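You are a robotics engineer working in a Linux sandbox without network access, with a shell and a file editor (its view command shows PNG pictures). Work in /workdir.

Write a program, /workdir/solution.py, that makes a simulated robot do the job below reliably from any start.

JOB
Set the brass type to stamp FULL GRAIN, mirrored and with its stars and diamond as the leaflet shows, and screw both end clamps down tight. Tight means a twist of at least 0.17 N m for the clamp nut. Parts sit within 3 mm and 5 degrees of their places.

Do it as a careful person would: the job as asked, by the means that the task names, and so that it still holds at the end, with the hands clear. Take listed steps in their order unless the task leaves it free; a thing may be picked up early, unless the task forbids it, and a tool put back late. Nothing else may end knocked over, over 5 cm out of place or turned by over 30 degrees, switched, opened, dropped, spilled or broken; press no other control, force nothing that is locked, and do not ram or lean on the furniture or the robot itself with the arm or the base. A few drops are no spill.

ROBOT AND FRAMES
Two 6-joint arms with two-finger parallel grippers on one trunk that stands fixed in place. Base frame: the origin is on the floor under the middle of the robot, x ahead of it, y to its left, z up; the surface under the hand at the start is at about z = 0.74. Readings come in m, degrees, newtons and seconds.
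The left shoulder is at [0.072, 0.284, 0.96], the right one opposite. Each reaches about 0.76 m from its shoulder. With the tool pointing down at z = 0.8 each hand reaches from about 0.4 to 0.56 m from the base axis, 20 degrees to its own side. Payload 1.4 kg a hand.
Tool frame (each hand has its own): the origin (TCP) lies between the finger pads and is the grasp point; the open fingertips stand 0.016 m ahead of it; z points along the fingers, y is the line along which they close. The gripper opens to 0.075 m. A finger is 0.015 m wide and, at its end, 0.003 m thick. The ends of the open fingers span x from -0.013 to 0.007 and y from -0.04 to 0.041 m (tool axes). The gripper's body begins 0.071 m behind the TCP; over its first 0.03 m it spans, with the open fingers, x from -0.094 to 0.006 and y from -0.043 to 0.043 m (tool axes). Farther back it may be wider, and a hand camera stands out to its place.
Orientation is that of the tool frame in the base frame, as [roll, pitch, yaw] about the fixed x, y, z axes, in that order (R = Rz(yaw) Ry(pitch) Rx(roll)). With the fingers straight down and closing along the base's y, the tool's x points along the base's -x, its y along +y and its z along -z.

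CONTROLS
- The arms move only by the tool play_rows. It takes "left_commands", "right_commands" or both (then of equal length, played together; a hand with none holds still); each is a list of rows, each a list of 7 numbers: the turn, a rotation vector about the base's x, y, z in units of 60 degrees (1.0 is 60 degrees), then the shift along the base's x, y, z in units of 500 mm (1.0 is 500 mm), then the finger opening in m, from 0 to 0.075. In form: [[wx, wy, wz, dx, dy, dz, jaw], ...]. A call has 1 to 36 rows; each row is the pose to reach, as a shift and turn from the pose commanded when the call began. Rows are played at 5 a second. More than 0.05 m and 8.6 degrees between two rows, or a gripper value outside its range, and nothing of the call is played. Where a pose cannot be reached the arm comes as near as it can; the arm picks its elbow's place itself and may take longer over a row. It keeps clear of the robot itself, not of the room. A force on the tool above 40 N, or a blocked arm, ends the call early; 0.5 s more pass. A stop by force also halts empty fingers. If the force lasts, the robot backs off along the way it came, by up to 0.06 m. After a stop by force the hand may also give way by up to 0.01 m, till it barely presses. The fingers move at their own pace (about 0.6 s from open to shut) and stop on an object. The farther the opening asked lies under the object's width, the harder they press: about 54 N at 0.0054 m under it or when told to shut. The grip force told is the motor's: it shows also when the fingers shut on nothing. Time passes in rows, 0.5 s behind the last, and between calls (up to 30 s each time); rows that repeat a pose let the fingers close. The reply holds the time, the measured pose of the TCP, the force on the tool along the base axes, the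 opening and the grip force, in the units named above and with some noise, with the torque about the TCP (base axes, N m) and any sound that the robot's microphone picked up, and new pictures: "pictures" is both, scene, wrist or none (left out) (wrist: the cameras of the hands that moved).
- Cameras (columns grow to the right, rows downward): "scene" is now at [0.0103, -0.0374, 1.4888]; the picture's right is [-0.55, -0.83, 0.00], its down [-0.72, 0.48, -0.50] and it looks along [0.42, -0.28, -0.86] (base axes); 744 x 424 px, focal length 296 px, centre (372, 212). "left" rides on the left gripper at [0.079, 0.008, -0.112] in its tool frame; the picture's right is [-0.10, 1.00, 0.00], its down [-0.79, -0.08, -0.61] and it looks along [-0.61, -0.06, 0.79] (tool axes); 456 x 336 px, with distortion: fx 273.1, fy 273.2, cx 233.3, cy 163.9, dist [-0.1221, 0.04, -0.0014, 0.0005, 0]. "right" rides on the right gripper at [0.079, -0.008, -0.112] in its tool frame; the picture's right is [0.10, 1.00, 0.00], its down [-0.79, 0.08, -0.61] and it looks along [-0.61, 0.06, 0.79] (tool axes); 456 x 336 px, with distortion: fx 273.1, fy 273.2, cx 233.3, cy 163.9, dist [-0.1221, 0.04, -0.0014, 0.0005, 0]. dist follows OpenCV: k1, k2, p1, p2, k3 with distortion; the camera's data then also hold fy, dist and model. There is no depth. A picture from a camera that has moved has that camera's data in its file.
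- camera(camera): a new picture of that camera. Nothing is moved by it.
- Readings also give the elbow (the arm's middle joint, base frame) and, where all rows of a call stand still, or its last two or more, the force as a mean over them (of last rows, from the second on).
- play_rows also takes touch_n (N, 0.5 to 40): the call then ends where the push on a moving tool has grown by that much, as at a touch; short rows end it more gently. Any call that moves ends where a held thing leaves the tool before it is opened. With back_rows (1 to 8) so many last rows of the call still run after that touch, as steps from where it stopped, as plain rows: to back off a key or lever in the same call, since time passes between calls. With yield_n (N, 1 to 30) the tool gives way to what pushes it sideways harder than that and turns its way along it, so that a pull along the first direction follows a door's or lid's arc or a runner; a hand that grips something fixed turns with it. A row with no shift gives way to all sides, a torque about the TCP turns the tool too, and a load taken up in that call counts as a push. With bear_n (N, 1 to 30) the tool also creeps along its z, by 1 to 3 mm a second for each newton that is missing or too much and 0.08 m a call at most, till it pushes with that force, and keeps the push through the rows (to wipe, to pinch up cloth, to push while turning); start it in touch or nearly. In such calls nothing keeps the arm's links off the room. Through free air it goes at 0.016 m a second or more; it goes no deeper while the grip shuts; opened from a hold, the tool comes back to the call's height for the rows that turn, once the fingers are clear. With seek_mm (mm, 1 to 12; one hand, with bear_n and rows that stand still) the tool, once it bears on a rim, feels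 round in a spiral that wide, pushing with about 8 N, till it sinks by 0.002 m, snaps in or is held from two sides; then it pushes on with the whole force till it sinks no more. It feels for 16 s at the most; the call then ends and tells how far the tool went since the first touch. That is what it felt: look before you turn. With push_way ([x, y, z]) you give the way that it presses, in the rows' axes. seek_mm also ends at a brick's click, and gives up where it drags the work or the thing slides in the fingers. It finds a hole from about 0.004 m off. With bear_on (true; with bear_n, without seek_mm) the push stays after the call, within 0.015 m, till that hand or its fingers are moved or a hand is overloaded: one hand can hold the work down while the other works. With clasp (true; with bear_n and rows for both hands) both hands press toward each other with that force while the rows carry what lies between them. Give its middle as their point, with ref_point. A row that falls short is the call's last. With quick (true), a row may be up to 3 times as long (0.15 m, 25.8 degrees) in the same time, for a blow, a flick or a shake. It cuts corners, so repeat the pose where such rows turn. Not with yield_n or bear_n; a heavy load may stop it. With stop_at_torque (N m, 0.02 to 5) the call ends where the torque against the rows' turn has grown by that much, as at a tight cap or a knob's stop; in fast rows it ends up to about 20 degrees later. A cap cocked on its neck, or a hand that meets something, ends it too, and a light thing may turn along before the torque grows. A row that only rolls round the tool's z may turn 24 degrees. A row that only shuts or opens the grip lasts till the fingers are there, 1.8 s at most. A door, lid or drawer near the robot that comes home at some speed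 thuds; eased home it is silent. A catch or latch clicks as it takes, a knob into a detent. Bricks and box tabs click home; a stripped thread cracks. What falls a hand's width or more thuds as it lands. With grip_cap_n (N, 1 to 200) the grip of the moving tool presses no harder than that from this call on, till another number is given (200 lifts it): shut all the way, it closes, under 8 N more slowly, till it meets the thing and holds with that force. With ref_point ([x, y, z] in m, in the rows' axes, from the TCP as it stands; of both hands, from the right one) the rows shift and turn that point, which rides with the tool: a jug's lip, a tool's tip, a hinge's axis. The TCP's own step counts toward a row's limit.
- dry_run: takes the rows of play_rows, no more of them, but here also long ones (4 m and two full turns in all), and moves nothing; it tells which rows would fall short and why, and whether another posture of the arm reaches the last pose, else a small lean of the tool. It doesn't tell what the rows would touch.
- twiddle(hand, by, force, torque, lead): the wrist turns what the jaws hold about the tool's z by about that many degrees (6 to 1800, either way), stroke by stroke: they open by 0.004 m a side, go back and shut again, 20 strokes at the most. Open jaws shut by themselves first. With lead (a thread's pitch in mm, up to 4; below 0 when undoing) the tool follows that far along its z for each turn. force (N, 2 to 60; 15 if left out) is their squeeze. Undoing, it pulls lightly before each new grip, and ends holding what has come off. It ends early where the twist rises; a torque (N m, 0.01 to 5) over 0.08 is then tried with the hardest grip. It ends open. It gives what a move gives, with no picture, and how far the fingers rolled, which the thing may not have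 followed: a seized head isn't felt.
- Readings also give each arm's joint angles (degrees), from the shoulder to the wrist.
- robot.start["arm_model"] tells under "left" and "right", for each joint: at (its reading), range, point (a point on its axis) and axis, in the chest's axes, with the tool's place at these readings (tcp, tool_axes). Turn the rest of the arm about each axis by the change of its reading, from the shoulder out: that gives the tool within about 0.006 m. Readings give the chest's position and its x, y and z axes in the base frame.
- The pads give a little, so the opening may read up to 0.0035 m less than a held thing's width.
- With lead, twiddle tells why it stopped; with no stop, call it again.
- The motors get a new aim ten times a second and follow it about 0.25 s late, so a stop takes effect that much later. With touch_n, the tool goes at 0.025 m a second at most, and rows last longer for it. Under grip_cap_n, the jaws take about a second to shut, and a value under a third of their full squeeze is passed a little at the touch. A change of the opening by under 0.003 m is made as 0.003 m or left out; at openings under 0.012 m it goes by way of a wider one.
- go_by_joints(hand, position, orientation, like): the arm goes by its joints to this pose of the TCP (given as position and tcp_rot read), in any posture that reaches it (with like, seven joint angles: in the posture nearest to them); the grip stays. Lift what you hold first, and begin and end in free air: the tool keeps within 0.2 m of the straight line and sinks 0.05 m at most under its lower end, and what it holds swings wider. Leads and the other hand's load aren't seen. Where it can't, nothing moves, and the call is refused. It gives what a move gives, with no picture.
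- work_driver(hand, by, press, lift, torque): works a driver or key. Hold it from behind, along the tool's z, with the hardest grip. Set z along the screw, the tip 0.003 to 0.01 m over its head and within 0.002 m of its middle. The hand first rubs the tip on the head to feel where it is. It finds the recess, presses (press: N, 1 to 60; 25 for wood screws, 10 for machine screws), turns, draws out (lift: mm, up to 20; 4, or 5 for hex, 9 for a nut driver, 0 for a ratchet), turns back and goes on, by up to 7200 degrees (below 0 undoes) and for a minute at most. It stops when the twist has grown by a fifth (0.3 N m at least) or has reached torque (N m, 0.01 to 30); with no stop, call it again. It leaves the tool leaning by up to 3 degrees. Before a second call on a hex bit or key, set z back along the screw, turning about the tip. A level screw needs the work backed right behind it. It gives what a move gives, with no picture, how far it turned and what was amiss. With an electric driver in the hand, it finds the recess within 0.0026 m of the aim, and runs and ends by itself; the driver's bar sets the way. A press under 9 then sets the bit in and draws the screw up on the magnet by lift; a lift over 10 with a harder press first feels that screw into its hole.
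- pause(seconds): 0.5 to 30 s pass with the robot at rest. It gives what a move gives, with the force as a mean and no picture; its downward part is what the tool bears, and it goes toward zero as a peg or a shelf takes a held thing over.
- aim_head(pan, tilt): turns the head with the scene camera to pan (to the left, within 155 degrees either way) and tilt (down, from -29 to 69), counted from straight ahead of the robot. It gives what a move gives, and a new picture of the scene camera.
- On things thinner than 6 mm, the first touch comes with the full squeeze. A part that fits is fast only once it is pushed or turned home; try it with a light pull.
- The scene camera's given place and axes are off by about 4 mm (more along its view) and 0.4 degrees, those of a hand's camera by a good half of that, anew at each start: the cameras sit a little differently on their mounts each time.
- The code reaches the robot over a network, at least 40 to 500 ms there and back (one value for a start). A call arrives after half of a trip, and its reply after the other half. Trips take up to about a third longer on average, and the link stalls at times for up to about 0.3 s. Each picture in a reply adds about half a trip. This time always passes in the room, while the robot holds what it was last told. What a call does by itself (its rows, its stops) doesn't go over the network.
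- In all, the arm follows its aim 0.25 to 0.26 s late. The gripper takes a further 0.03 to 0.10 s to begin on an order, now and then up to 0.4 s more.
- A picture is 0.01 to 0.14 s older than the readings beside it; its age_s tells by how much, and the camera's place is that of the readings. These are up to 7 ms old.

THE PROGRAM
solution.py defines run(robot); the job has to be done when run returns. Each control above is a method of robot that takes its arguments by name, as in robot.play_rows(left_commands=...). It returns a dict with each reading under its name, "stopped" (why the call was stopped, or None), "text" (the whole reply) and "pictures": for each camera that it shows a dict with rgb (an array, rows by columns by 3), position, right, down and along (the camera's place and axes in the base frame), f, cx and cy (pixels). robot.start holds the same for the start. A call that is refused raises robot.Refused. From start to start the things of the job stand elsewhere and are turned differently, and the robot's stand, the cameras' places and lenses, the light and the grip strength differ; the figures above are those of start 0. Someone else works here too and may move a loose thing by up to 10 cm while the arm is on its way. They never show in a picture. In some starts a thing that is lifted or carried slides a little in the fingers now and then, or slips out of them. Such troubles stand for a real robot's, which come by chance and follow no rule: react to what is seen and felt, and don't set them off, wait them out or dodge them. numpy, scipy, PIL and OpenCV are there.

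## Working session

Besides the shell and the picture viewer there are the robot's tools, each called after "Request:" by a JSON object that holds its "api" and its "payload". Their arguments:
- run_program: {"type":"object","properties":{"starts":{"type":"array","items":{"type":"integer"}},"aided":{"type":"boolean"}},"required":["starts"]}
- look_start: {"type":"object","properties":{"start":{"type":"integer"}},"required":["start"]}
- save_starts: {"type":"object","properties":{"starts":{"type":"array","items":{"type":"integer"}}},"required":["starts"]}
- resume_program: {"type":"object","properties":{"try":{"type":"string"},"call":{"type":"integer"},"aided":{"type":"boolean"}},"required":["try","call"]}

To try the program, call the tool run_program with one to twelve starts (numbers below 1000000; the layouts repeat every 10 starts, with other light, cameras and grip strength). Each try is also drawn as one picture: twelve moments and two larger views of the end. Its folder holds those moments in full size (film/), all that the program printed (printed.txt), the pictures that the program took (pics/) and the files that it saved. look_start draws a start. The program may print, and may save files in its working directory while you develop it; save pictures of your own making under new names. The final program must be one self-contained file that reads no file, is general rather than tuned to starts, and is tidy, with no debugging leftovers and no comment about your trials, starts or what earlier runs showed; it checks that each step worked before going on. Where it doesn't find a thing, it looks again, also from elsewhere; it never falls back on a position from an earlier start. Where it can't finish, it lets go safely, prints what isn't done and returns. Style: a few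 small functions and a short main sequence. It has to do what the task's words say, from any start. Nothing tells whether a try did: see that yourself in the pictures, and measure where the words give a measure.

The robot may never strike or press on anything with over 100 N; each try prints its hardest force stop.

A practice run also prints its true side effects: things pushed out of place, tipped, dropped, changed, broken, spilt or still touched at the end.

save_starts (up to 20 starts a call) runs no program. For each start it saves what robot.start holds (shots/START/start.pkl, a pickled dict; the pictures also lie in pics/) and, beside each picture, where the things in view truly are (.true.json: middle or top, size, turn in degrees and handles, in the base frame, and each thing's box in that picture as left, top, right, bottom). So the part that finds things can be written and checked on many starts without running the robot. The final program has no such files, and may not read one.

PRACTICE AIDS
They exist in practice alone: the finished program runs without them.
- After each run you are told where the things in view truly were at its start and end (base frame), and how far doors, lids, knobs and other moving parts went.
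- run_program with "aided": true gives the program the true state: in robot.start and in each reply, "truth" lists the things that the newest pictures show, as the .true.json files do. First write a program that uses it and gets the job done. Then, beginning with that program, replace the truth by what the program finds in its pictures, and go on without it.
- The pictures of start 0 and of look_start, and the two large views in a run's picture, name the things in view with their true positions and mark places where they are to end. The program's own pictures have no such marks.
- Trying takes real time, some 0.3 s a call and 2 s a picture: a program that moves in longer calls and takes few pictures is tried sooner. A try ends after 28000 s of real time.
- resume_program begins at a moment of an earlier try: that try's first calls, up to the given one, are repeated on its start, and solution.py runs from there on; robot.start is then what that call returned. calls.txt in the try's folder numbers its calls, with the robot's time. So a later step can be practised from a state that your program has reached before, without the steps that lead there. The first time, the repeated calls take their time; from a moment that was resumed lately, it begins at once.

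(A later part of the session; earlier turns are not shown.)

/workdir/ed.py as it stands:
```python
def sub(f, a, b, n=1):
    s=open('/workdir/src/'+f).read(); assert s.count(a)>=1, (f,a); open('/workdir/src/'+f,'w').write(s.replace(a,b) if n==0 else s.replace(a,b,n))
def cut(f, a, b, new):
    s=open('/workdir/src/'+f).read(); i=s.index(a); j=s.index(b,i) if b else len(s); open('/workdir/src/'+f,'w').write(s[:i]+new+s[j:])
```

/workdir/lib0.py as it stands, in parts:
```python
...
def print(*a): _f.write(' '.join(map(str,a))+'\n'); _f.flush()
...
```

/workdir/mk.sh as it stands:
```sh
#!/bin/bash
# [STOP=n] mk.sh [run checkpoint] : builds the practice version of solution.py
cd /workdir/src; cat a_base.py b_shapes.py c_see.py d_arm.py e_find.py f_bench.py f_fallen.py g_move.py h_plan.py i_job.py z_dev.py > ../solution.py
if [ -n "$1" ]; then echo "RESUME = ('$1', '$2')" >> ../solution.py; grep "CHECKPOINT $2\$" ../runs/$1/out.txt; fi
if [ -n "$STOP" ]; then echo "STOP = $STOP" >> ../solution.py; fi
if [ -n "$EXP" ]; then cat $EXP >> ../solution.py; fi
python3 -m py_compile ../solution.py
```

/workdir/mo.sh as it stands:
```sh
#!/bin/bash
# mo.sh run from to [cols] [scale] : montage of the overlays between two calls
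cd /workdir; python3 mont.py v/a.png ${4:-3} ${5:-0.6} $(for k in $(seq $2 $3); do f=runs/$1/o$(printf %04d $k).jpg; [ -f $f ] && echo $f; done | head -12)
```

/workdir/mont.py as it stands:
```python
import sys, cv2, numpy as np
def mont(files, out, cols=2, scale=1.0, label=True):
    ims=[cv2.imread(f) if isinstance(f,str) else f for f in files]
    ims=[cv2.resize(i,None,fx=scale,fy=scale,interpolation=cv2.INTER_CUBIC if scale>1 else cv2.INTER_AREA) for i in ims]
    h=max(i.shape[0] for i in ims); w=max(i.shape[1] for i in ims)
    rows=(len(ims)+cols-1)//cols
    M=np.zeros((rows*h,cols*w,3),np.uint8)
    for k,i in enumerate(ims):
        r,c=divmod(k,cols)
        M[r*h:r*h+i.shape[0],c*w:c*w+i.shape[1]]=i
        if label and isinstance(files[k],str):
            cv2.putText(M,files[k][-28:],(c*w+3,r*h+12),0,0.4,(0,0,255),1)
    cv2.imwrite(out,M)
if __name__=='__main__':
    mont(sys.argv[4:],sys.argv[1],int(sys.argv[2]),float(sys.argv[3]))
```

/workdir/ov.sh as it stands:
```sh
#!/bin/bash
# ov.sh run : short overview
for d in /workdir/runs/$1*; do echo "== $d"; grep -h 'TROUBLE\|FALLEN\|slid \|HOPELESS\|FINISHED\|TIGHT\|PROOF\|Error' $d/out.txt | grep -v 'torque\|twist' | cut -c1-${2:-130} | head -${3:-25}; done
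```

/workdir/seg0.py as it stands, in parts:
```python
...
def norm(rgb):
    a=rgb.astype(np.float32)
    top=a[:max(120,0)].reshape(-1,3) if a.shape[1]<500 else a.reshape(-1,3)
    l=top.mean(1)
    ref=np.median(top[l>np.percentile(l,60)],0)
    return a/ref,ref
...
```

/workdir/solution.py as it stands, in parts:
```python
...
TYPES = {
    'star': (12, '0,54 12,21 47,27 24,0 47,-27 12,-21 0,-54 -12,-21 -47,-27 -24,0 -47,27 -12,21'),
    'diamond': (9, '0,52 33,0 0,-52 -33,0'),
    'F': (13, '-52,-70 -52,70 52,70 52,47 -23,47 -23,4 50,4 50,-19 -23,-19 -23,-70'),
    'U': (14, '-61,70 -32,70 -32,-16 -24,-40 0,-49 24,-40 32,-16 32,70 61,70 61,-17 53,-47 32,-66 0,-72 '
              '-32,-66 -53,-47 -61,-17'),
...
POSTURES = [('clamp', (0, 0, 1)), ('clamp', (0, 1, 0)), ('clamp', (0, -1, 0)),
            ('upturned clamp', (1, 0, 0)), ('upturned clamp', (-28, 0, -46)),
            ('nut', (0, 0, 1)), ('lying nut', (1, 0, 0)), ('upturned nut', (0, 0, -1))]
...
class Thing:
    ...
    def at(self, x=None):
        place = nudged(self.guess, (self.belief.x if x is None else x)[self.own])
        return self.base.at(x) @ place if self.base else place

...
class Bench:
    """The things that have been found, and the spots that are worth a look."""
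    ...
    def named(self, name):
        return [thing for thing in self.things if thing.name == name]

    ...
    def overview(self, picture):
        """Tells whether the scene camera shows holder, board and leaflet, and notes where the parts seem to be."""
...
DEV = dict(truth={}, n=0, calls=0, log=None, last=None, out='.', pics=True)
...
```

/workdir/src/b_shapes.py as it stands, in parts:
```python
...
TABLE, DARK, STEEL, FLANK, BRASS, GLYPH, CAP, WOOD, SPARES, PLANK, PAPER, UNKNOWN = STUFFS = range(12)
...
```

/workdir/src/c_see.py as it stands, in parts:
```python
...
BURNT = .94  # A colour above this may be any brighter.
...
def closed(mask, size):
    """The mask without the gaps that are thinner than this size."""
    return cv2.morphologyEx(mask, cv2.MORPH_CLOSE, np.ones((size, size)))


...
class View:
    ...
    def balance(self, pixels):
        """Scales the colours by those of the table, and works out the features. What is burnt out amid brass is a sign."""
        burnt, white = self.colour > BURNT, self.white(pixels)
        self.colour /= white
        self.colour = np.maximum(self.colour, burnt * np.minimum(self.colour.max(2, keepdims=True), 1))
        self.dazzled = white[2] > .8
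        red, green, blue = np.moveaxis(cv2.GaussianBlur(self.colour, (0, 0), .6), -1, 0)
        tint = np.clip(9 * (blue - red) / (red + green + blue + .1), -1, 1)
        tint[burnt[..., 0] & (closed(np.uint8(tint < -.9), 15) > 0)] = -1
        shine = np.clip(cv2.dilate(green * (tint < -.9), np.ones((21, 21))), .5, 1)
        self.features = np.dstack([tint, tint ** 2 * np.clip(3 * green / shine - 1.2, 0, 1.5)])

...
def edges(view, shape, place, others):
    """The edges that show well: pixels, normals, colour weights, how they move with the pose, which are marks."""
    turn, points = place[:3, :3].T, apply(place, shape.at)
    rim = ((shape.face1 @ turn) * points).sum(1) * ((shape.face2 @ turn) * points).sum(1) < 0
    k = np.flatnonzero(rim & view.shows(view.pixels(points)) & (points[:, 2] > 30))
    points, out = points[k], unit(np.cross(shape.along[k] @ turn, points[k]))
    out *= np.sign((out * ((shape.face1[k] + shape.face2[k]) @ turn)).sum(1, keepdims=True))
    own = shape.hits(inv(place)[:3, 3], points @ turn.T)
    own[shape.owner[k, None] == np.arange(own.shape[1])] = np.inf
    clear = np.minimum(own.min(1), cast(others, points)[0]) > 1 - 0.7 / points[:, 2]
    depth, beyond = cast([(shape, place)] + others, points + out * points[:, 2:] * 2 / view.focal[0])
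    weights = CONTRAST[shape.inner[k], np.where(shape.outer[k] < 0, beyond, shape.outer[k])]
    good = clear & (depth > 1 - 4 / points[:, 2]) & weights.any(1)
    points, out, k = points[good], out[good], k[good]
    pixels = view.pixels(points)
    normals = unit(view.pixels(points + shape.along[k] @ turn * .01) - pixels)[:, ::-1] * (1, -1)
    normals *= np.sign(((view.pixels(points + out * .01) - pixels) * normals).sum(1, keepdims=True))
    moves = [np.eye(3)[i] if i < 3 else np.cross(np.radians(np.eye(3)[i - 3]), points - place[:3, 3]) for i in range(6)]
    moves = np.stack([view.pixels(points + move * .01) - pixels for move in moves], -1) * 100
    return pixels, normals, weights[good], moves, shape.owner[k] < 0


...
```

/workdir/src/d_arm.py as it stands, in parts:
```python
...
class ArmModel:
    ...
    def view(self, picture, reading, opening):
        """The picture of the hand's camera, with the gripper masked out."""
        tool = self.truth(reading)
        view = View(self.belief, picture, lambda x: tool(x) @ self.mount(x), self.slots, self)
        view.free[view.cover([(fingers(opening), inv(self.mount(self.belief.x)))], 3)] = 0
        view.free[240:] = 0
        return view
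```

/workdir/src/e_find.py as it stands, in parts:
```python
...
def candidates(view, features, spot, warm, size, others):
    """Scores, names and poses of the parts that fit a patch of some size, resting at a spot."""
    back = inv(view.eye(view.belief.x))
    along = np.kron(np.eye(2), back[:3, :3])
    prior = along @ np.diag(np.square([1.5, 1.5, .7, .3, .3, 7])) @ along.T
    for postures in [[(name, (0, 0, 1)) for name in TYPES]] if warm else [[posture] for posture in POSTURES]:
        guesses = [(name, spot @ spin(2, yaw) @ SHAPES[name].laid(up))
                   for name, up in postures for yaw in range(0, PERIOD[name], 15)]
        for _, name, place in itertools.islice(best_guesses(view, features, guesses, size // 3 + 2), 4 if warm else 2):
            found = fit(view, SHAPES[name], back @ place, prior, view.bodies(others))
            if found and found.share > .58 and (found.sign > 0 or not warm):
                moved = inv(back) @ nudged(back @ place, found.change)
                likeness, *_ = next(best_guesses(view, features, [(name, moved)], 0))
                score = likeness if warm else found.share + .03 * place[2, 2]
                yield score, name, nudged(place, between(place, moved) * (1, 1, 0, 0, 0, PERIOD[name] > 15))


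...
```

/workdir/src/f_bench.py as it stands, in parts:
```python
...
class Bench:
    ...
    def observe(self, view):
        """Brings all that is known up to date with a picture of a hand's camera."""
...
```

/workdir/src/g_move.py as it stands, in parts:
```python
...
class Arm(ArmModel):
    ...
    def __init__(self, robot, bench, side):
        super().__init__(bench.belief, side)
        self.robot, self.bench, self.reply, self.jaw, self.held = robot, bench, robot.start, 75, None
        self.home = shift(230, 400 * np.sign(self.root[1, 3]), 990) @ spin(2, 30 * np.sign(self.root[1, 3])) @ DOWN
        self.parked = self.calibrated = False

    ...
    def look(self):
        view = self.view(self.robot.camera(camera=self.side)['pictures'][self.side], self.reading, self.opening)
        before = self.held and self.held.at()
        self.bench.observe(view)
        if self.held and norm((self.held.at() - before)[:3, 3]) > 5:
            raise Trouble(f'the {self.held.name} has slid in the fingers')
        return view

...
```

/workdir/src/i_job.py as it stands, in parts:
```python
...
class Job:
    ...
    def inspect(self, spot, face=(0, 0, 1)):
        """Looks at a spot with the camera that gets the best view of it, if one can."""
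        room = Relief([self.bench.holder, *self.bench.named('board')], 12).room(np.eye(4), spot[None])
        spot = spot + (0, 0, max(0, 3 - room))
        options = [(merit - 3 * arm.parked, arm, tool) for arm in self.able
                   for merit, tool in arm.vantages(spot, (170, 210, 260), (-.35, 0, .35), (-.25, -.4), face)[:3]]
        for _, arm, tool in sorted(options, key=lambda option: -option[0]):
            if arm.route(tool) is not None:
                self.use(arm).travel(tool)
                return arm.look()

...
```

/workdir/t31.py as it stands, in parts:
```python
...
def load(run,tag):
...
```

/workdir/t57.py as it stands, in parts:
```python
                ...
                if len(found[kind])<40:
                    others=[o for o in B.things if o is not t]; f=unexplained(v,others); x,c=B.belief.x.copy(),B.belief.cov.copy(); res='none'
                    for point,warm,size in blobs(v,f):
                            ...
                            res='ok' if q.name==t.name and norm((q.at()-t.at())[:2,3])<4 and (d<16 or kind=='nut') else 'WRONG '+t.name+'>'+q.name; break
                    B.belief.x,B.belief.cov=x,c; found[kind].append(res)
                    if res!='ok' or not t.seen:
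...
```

```bash
cd /workdir; python3 - <<'P'
s=open('t57.py').read()
s=s.replace("x,c=B.belief.x.copy(),B.belief.cov.copy(); res='none'","x,c=B.belief.x.copy(),B.belief.cov.copy(); res='none'; allt=B.things; B.things=others")
s=s.replace("B.belief.x,B.belief.cov=x,c; found","B.things=allt; B.belief.x,B.belief.cov=x,c; found")
open('t57.py','w').write(s)
P
./mk.sh; ls runs | grep 064; (time python3 t57.py 064_start5010 0 1) 2>&1 | tail -7 & (python3 t57.py 064_start5121 0 1.15 | tail -4); wait
```

```text
064_start5010
064_start5121
064_start5232
064_start5343
064_start5454
064_start5565
064_start5676
064_start5787
064_start5898
064_start5909
type located 1.0 21 median share 0.99 {'ok': 21}
nut located 1.0 7 median share 0.99 {'ok': 7}
clamp located 1.0 1 median share 0.84 {'ok': 1}

real	1m37.689s
user	1m33.033s
sys	0m2.155s
type located 1.0 18 median share 0.98 {'ok': 18}
nut located 0.67 3 median share 0.91 {'none': 3}
clamp located 1.0 5 median share 0.85 {'ok': 5}
```

```bash
cd /workdir; python3 - <<'P'
import pickle,numpy as np,cv2
calls=pickle.load(open('runs/064_start5676/calls.pkl','rb'))
ims=[(i,r['pictures'][k['camera']]['rgb']) for i,(n,k,r) in enumerate(calls) if n=='camera' and k['camera']=='right']
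print(len(ims),[i for i,_ in ims][:60])
sel=ims[3:40:3][:12]
t=[]
for i,im in sel:
    im=im[:250,:,::-1].copy(); cv2.putText(im,str(i),(4,16),0,.6,(0,0,255),2); t.append(im)
cv2.imwrite('v/a.png',np.vstack([np.hstack(t[i:i+3]) for i in range(0,12,3)]))
P
head -c 1500 runs/064_start5676/out.txt
```

```text
313 [12, 14, 16, 18, 20, 22, 24, 27, 29, 31, 33, 35, 37, 39, 41, 43, 45, 47, 49, 51, 53, 55, 57, 59, 61, 63, 65, 67, 69, 71, 73, 75, 77, 79, 81, 85, 87, 90, 92, 94, 97, 99, 101, 103, 105, 107, 116, 118, 120, 122, 132, 134, 142, 146, 148, 155, 157, 160, 164, 170]
[5] look left 0.2s holder
[7] look left 0.1s holder
[9] look left 0.1s holder
[12] look right 0.2s holder
[14] look right 0.1s holder
[16] look right 0.1s holder
[16] CHECKPOINT 0
[18] look right 1.7s 
[20] look right 0.8s 
[22] look right 2.2s 
[24] look right 2.2s 
[27] look right 2.2s holder
[27] VOTES [ 364.25 -351.47  744.  ] 4.978678 5
[29] look right 3.3s +O
[31] look right 0.3s holder
[33] look right 0.2s 
[35] look right 1.4s 
[37] look right 1.9s holder board?
[37] VOTES [ 521.47 -307.49  744.  ] 3.3604336 5
[39] look right 2.3s 
[41] look right 7.4s holder +T +O +E +R
[43] look right 3.2s O?
[45] look right 0.8s 
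[47] look right 3.4s 
[49] look right 3.0s holder
[51] look right 1.0s 
[53] look right 1.3s O?
[55] look right 2.4s holder O?
[55] VOTES [ 439.47 -304.91  753.  ] 1.9097649 5
[57] look right 2.8s 
[59] look right 2.6s O?
[61] look right 4.3s O?
[63] look right 3.5s holder O?
[65] look right 1.7s O?
[67] look right 1.2s O?
[69] look right 2.0s holder O?
[69] VOTES [ 530.19 -309.96  744.  ] 2.8514416 5
[71] look right 1.4s holder O?
[73] look right 1.8s O?
[75] look right 0.3s O?
[77] look right 1.6s holder O?
[77] VOTES [ 519.07 -308.94  747.  ] 2.466116 5
[79] look right 2.9s 
[81] look right 1.5s O?
[85] look right 2.8s 
[87] look right 0.9s O?
[90] look right 1.3s holder
[90] VOTES [ 596.1  -227.81  750.  ] 3.871461 5
[92] look right 1.8s holder
[94] look right 2.3s O?
[97] look right 0.2s 
[99] look right 1.4s O?
[101] look right 1.4s holder
[101] VOTE
```

View /workdir/v/a.png

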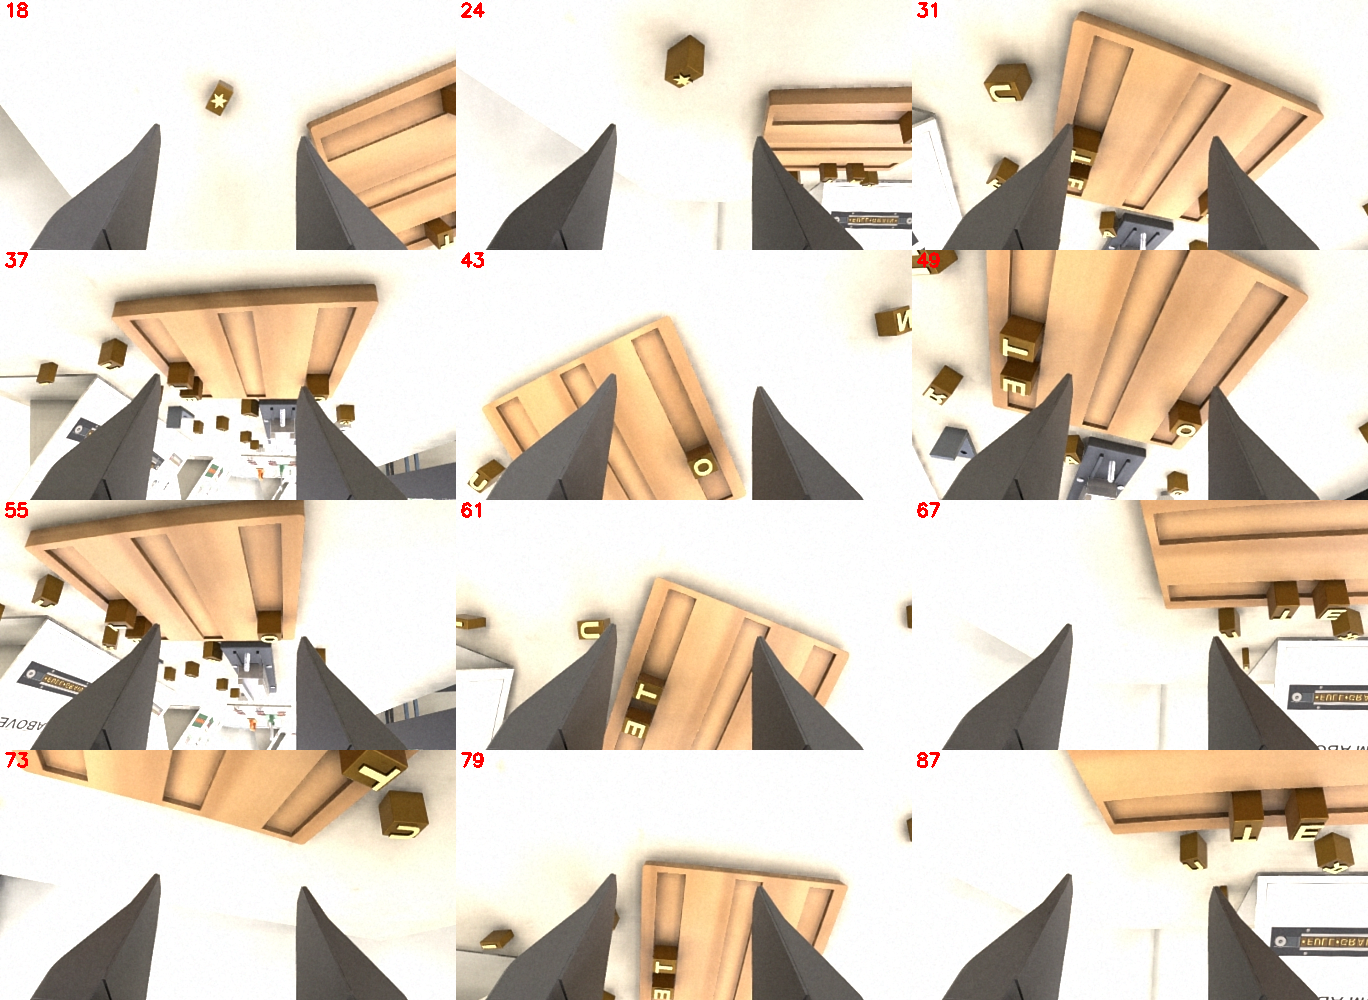

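```bash
cd /workdir; python3 - <<'P'
from ed import *
sub('c_see.py','''        """Scales the colours by those of the table, and works out the features. What is burnt out amid brass is a sign."""
        burnt, white = self.colour > BURNT, self.white(pixels)
''','''        """Scales the colours by those of the table, and works out the features."""
        burnt, white = self.colour > BURNT, self.white(pixels)
''')
sub('c_see.py','''        tint[burnt[..., 0] & (closed(np.uint8(tint < -.9), 15) > 0)] = -1
''','''        tint[burnt[..., 0] & (closed(np.uint8(tint < -.9), 15) > 0)] = -1  # What is burnt out amid brass is a sign.
''')
sub('c_see.py','''    good = clear & (depth > 1 - 4 / points[:, 2]) & weights.any(1)
''','''    good = clear & (depth > 1 - 4 / points[:, 2]) & weights.any(1) & ~(view.dazzled & (shape.inner[k] == CAP))
''')
sub('g_move.py','self.parked = self.calibrated = False','self.parked = self.calibrated = self.dazzled = False')
sub('g_move.py','''        self.bench.observe(view)
''','''        self.bench.observe(view)
        self.dazzled = view.dazzled
''')
sub('i_job.py','options = [(merit - 3 * arm.parked, arm, tool) for arm in self.able','options = [(merit - 3 * arm.parked - 10 * arm.dazzled, arm, tool) for arm in self.able')
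P
./mk.sh; python3 t57.py 064_start5010 0 1.15 | tail -4
```

```text
type located 1.0 21 median share 0.97 {'ok': 21}
nut located 1.0 8 median share 1.0 {'none': 8}
clamp located 1.0 1 median share 0.89 {'ok': 1}
```

Request:
{"api": "run_program", "payload": {"starts": [5676]}}

```text
start 5676: the program ran to its end; ended at 2323 s after 996 calls; force stops 0; side effects: none; picture: runs/068_start5676/film.png
truly, at the start (base frame, m): star type middle [0.617, 0.022, 0.752], turned 5.0 degrees; letter f type middle [0.567, -0.01, 0.752], turned 24.0 degrees; letter u type middle [0.617, -0.244, 0.752], turned 112.0 degrees; letter l type middle [0.541, 0.094, 0.752], turned 119.0 degrees; letter l type middle [0.39, 0.083, 0.752], turned 138.0 degrees; diamond type middle [0.532, 0.18, 0.752], turned 112.0 degrees; letter g type middle [0.386, -0.068, 0.752], turned -100.0 degrees; letter r type middle [0.624, -0.142, 0.752], turned -31.0 degrees; letter a type middle [0.512, -0.093, 0.752], turned -153.0 degrees; letter i type middle [0.72, -0.214, 0.752], turned -80.0 degrees; letter n type middle [0.25, -0.224, 0.752], turned -4.0 degrees; star type middle [0.366, -0.349, 0.752], turned 36.0 degrees; end clamp middle [0.369, 0.193, 0.757], turned -89.0 degrees; end clamp middle [0.625, -0.044, 0.757], turned 97.0 degrees; clamp nut middle [0.379, -0.018, 0.751], turned 162.0 degrees; clamp nut middle [0.522, 0.237, 0.751], turned 141.0 degrees
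truly, at the end (base frame, m): star type middle [0.47, 0.103, 0.786], turned -90.0 degrees; letter f type middle [0.47, -0.029, 0.786], turned -90.0 degrees; letter u type middle [0.47, -0.015, 0.786], turned -90.0 degrees; letter l type middle [0.47, -0.002, 0.786], turned -90.0 degrees; letter l type middle [0.47, 0.012, 0.786], turned -90.0 degrees; diamond type middle [0.47, 0.023, 0.786], turned 90.0 degrees; letter g type middle [0.47, 0.035, 0.786], turned -90.0 degrees; letter r type middle [0.47, 0.05, 0.786], turned -90.0 degrees; letter a type middle [0.47, 0.066, 0.786], turned -90.0 degrees; letter i type middle [0.47, 0.078, 0.786], turned -90.0 degrees; letter n type middle [0.47, 0.089, 0.786], turned -90.0 degrees; star type middle [0.47, -0.042, 0.786], turned 89.0 degrees; end clamp middle [0.47, 0.135, 0.769], turned 91.0 degrees; end clamp middle [0.47, -0.075, 0.769], turned -90.0 degrees; clamp nut middle [0.47, -0.088, 0.769], turned 57.0 degrees; clamp nut middle [0.47, 0.147, 0.769], turned -145.0 degrees
```

```bash
cd /workdir; ./ov.sh 068 150 20; python3 - <<'P'
import pickle
s=pickle.load(open('starts.pkl','rb'))
print(type(s),len(s)); k=list(s)[0] if isinstance(s,dict) else 0
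print(k,type(s[k]),[type(x) for x in s[k]] if not isinstance(s[k],dict) else list(s[k]))
P
grep -l "starts.pkl" t*.py
```

```text
== /workdir/runs/068_start5676
[45] FALLEN nut 0.19422954 [635.82 -64.98 768.07] [ 0.96 -0.   -0.27] 156.83214198061467
[55] TROUBLE Trouble('the part slipped out of the fingers')
[100] FALLEN I 0.9272079 [ 718.54 -216.18  740.  ] [0. 0. 1.] -81.57887087729364
[811] TIGHT 0.43 18.0
[945] TROUBLE Trouble('stopped in row 7 (left hand): the held thing left the tool; the commanded pose is now the measured one')
[967] TIGHT 0.37 18.0
[992] PROOF [] [0.5, -0.2, -0.1, -0.2, -0.9, -0.8, -0.9, -0.7, -0.8, -0.6, -1.1, -0.8, 0.0, 0.0, 0.9, -0.1]
[992] FINISHED
<class 'dict'> 34
2040 <class 'tuple'> [<class 'dict'>, <class 'dict'>]
t55.py
```

```bash
cd /workdir; cat t55.py | head -30; sed -n 1,70p runs/068_start5676/out.txt | cut -c1-170
```

```text
import pickle,numpy as np,cv2,glob
S={}
for d in glob.glob('shots/*/start.pkl'): S[d.split('/')[1]]=pickle.load(open(d,'rb'))['pictures']
import os
if not os.path.exists('starts.pkl'):
    R={}
    for run in sorted(glob.glob('runs/0[56][0-9]_start*')):
        n=run.split('start')[1]
        if int(n)<1000 or n in R or not os.path.exists(run+'/calls.pkl'): continue
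        calls=pickle.load(open(run+'/calls.pkl','rb'))
        if len(calls)<600 or calls[0][2]['time']>1: continue
        R[n]=(calls[0][2],[r['pictures']['scene'] for nm,k,r in calls if nm=='camera' and k['camera']=='scene'][0])
    pickle.dump(R,open('starts.pkl','wb'))
for n,(s,_) in pickle.load(open('starts.pkl','rb')).items(): S[n]=s['pictures']
for cam in 'scene','left','right':
    rows=[]
    for n,p in S.items():
        im=p[cam]['rgb']; im=im[:200] if cam!='scene' else im[120:300,220:520]
        f=im.reshape(-1,3).astype(int); t=np.median(f[f.sum(1)>=np.percentile(f.sum(1),60)],0)
        rows.append((t.sum(),n,t.astype(int).tolist(),round(float((f.max(1)>=252).mean()),2)))
    rows.sort(reverse=True); print(cam,len(rows),[r[1:] for r in rows[:7]],'...',[r[1:] for r in rows[-3:]], 'median',rows[len(rows)//2][2])
[5] look left 0.2s holder
[7] look left 0.1s holder
[9] look left 0.1s holder
[12] look right 0.2s holder
[14] look right 0.1s holder
[16] look right 0.1s holder
[16] CHECKPOINT 0
[18] look right 0.5s +star
[20] look right 1.5s +U +R
[22] look right 0.3s 
[24] look right 0.3s 
[26] look right 0.3s 
[28] look right 0.3s 
[30] look right 0.3s 
[30] VOTES [ 717.22 -216.64  750.  ] 4.0882435 5
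[34] look right 4.9s holder +star +A +nut
[38] look left 1.9s holder nut? +F
[40] look left 2.8s holder? nut?
[42] look left 2.1s nut?
[45] look right 3.6s holder +nut -nut
[45] VOTES [623.88 -62.13 765.  ] 3.410393 5
[45] FALLEN nut 0.19422954 [635.82 -64.98 768.07] [ 0.96 -0.   -0.27] 156.83214198061467
[45] DISLODGE right 0.43631970109469753 [-1.01  1.74  0.94] 32.00000000000003 -60.00000000000001
[48] look right 3.1s 
[50] look right 2.4s nut?
[53] look right 4.7s nut?
[54] grip error [-0.74  0.41 -0.8   0.01 -0.14 -0.07] opening 0.0 30 0
[54] holding [  1.46  -0.    -1.08 138.07 -79.71 -39.41]
[55] TROUBLE Trouble('the part slipped out of the fingers')
[55] CHECKPOINT t55
[58] look right 3.2s nut?
[60] look right 2.5s holder +clamp
[64] look right 0.4s 
[67] look right 0.4s nut?
[69] look right 0.4s 
[71] look right 0.4s 
[73] look right 0.4s nut?
[73] VOTES [ 716.34 -216.92  750.  ] 3.9004974 5
[76] look left 2.4s holder nut? +diamond +L
[78] look left 1.7s holder +L +clamp
[80] look left 0.7s +N
[82] look left 2.2s holder +G
[84] look left 1.4s holder +nut
[86] look left 1.7s +nut
[92] look right 0.4s 
[94] look right 0.5s nut?
[96] look right 0.4s 
[98] look right 0.4s 
[100] look right 2.1s nut?
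[100] VOTES [ 716.61 -217.7   750.  ] 3.841354 5
[100] FALLEN I 0.9272079 [ 718.54 -216.18  740.  ] [0. 0. 1.] -81.57887087729364
[100] PLAN star right merit 1.03 width 20 tilt 0 0 [ 1.    0.   28.15] final
[102] look right 0.3s 
[105] look right 0.3s 
[107] look right 0.2s 
[108] grip error [ 0.2   0.18  0.92 -0.15  0.    0.15] opening 18.9 20 0
[108] holding [   1.2     0.     29.07   -0.   -180.     -0.  ]
[110] look right 0.2s star*
[110] in hand True [  0.96  -0.03  29.29   0.01 179.99  -0.16]
[113] look right 0.5s holder star*
[115] look right 0.5s holder star*
[115] align [ 1.28 -2.59 -1.44 -1.04 -0.43  0.14]
[117] look right 0.5s holder star*
[117] align [-0.25 -0.23 -1.94 -0.18  0.07  0.09]
[118] down [-0.01 -0.16 -1.27  0.17 -0.03  0.13] [-0.9, 1.1, 5.1]
[118] slide [-5.51 -0.16 -1.27  0.17 -0.03  0.13] [-0.9, 1.1, 5.1]
[119] slide [-4.22  0.41 -0.7   0.36  0.28  0.01] [3.6, 3.9, 3.6]
[120] slide [-1.37  0.69 -0.41  0.53  0.59 -0.01] [3.9, 4.2, 5.4]
[121] slide [-0.11  0.88 -0.29  0.52  0.6  -0.01] [4.3, 5.8, 4.6]
[124] look right 0.6s holder
```

```bash
cd /workdir; ./mo.sh 068_start5676 34 60 3 0.55
```

```text
(no output)
```

View /workdir/v/a.png

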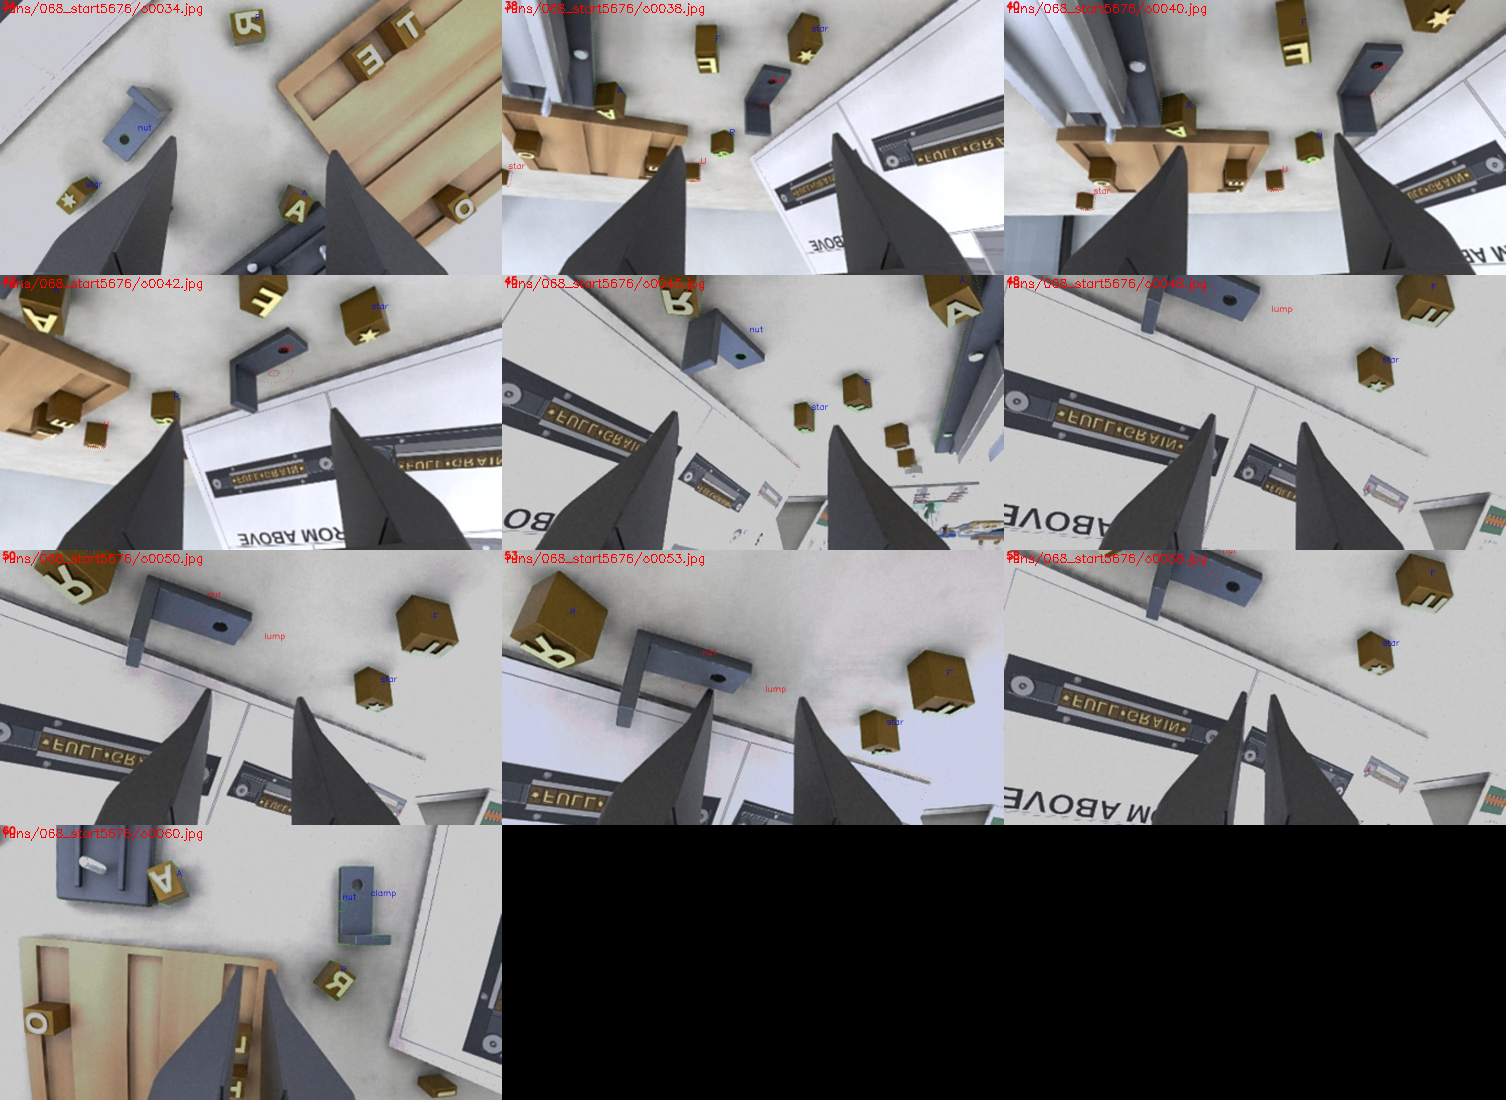

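```bash
cd /workdir; python3 - <<'P'
from ed import *
sub('e_find.py','''    for postures in [[(name, (0, 0, 1)) for name in TYPES]] if warm else [[posture] for posture in POSTURES]:
''','''    cool = [[(name, up)] for name, up in POSTURES if not (view.dazzled and 'nut' in name)]
    for postures in [[(name, (0, 0, 1)) for name in TYPES]] if warm else cool:
''')
P
./mk.sh; cat > t58.py <<'P'
# t58.py gain : overview on the parked scene pictures with the table's blue scaled to gain (0 = as is)
import sys,pickle,types,numpy as np,cv2,os
sol='/workdir/solution.py'
m=types.ModuleType('S'); sys.modules['S']=m; exec(compile(open(sol).read(),sol,'exec'),m.__dict__); cv2.setNumThreads(1)
globals().update({k:v for k,v in vars(m).items() if k[0]!='_' and k!='run'})
m.DEV['log']=open(os.devnull,'w')
S=pickle.load(open('starts.pkl','rb'))
for gain in map(float,sys.argv[1:]):
  res=[]
  for n,(s,p) in list(S.items())[::2]:
    p=dict(p); im=p['rgb']; blue=np.percentile(im[120:300,220:520,2],75)
    ref=Bench(); ref.overview(p)
    if gain: p['rgb']=np.uint8(np.clip(im*gain**(1/2.2)*255/blue,0,255))
    B=Bench(); ok=B.overview(p)
    d=[round(float(norm((B.named(k)[0].at()-ref.named(k)[0].at())[:3,3]))) if B.named(k) and ref.named(k) else None for k in ('holder','board','leaflet')]
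    res.append((n,ok,d,len(B.hints),len(ref.hints)))
  print(gain,[r for r in res if not r[1] or max(r[2])>8],sum(r[1] for r in res),len(res),'hints',np.mean([r[3] for r in res]),np.mean([r[4] for r in res]))
P
python3 t58.py 0.8 1.0 & python3 t58.py 1.15 0.08; wait
```

```text
1.15 [('4454', True, [6, 7, 9], 18, 20), ('4898', True, [3, 4, 9], 15, 17)] 17 17 hints 14.647058823529411 18.529411764705884
0.08 [] 17 17 hints 19.058823529411764 18.529411764705884
0.8 [('5454', True, [9, 9, 10], 20, 20)] 17 17 hints 18.058823529411764 18.529411764705884
1.0 [('3123', True, [8, 6, 10], 14, 16), ('4232', True, [5, 5, 10], 14, 17), ('4454', True, [7, 7, 9], 19, 20), ('4898', True, [3, 4, 9], 14, 17), ('5454', True, [10, 11, 12], 16, 20)] 17 17 hints 14.882352941176471 18.529411764705884
```

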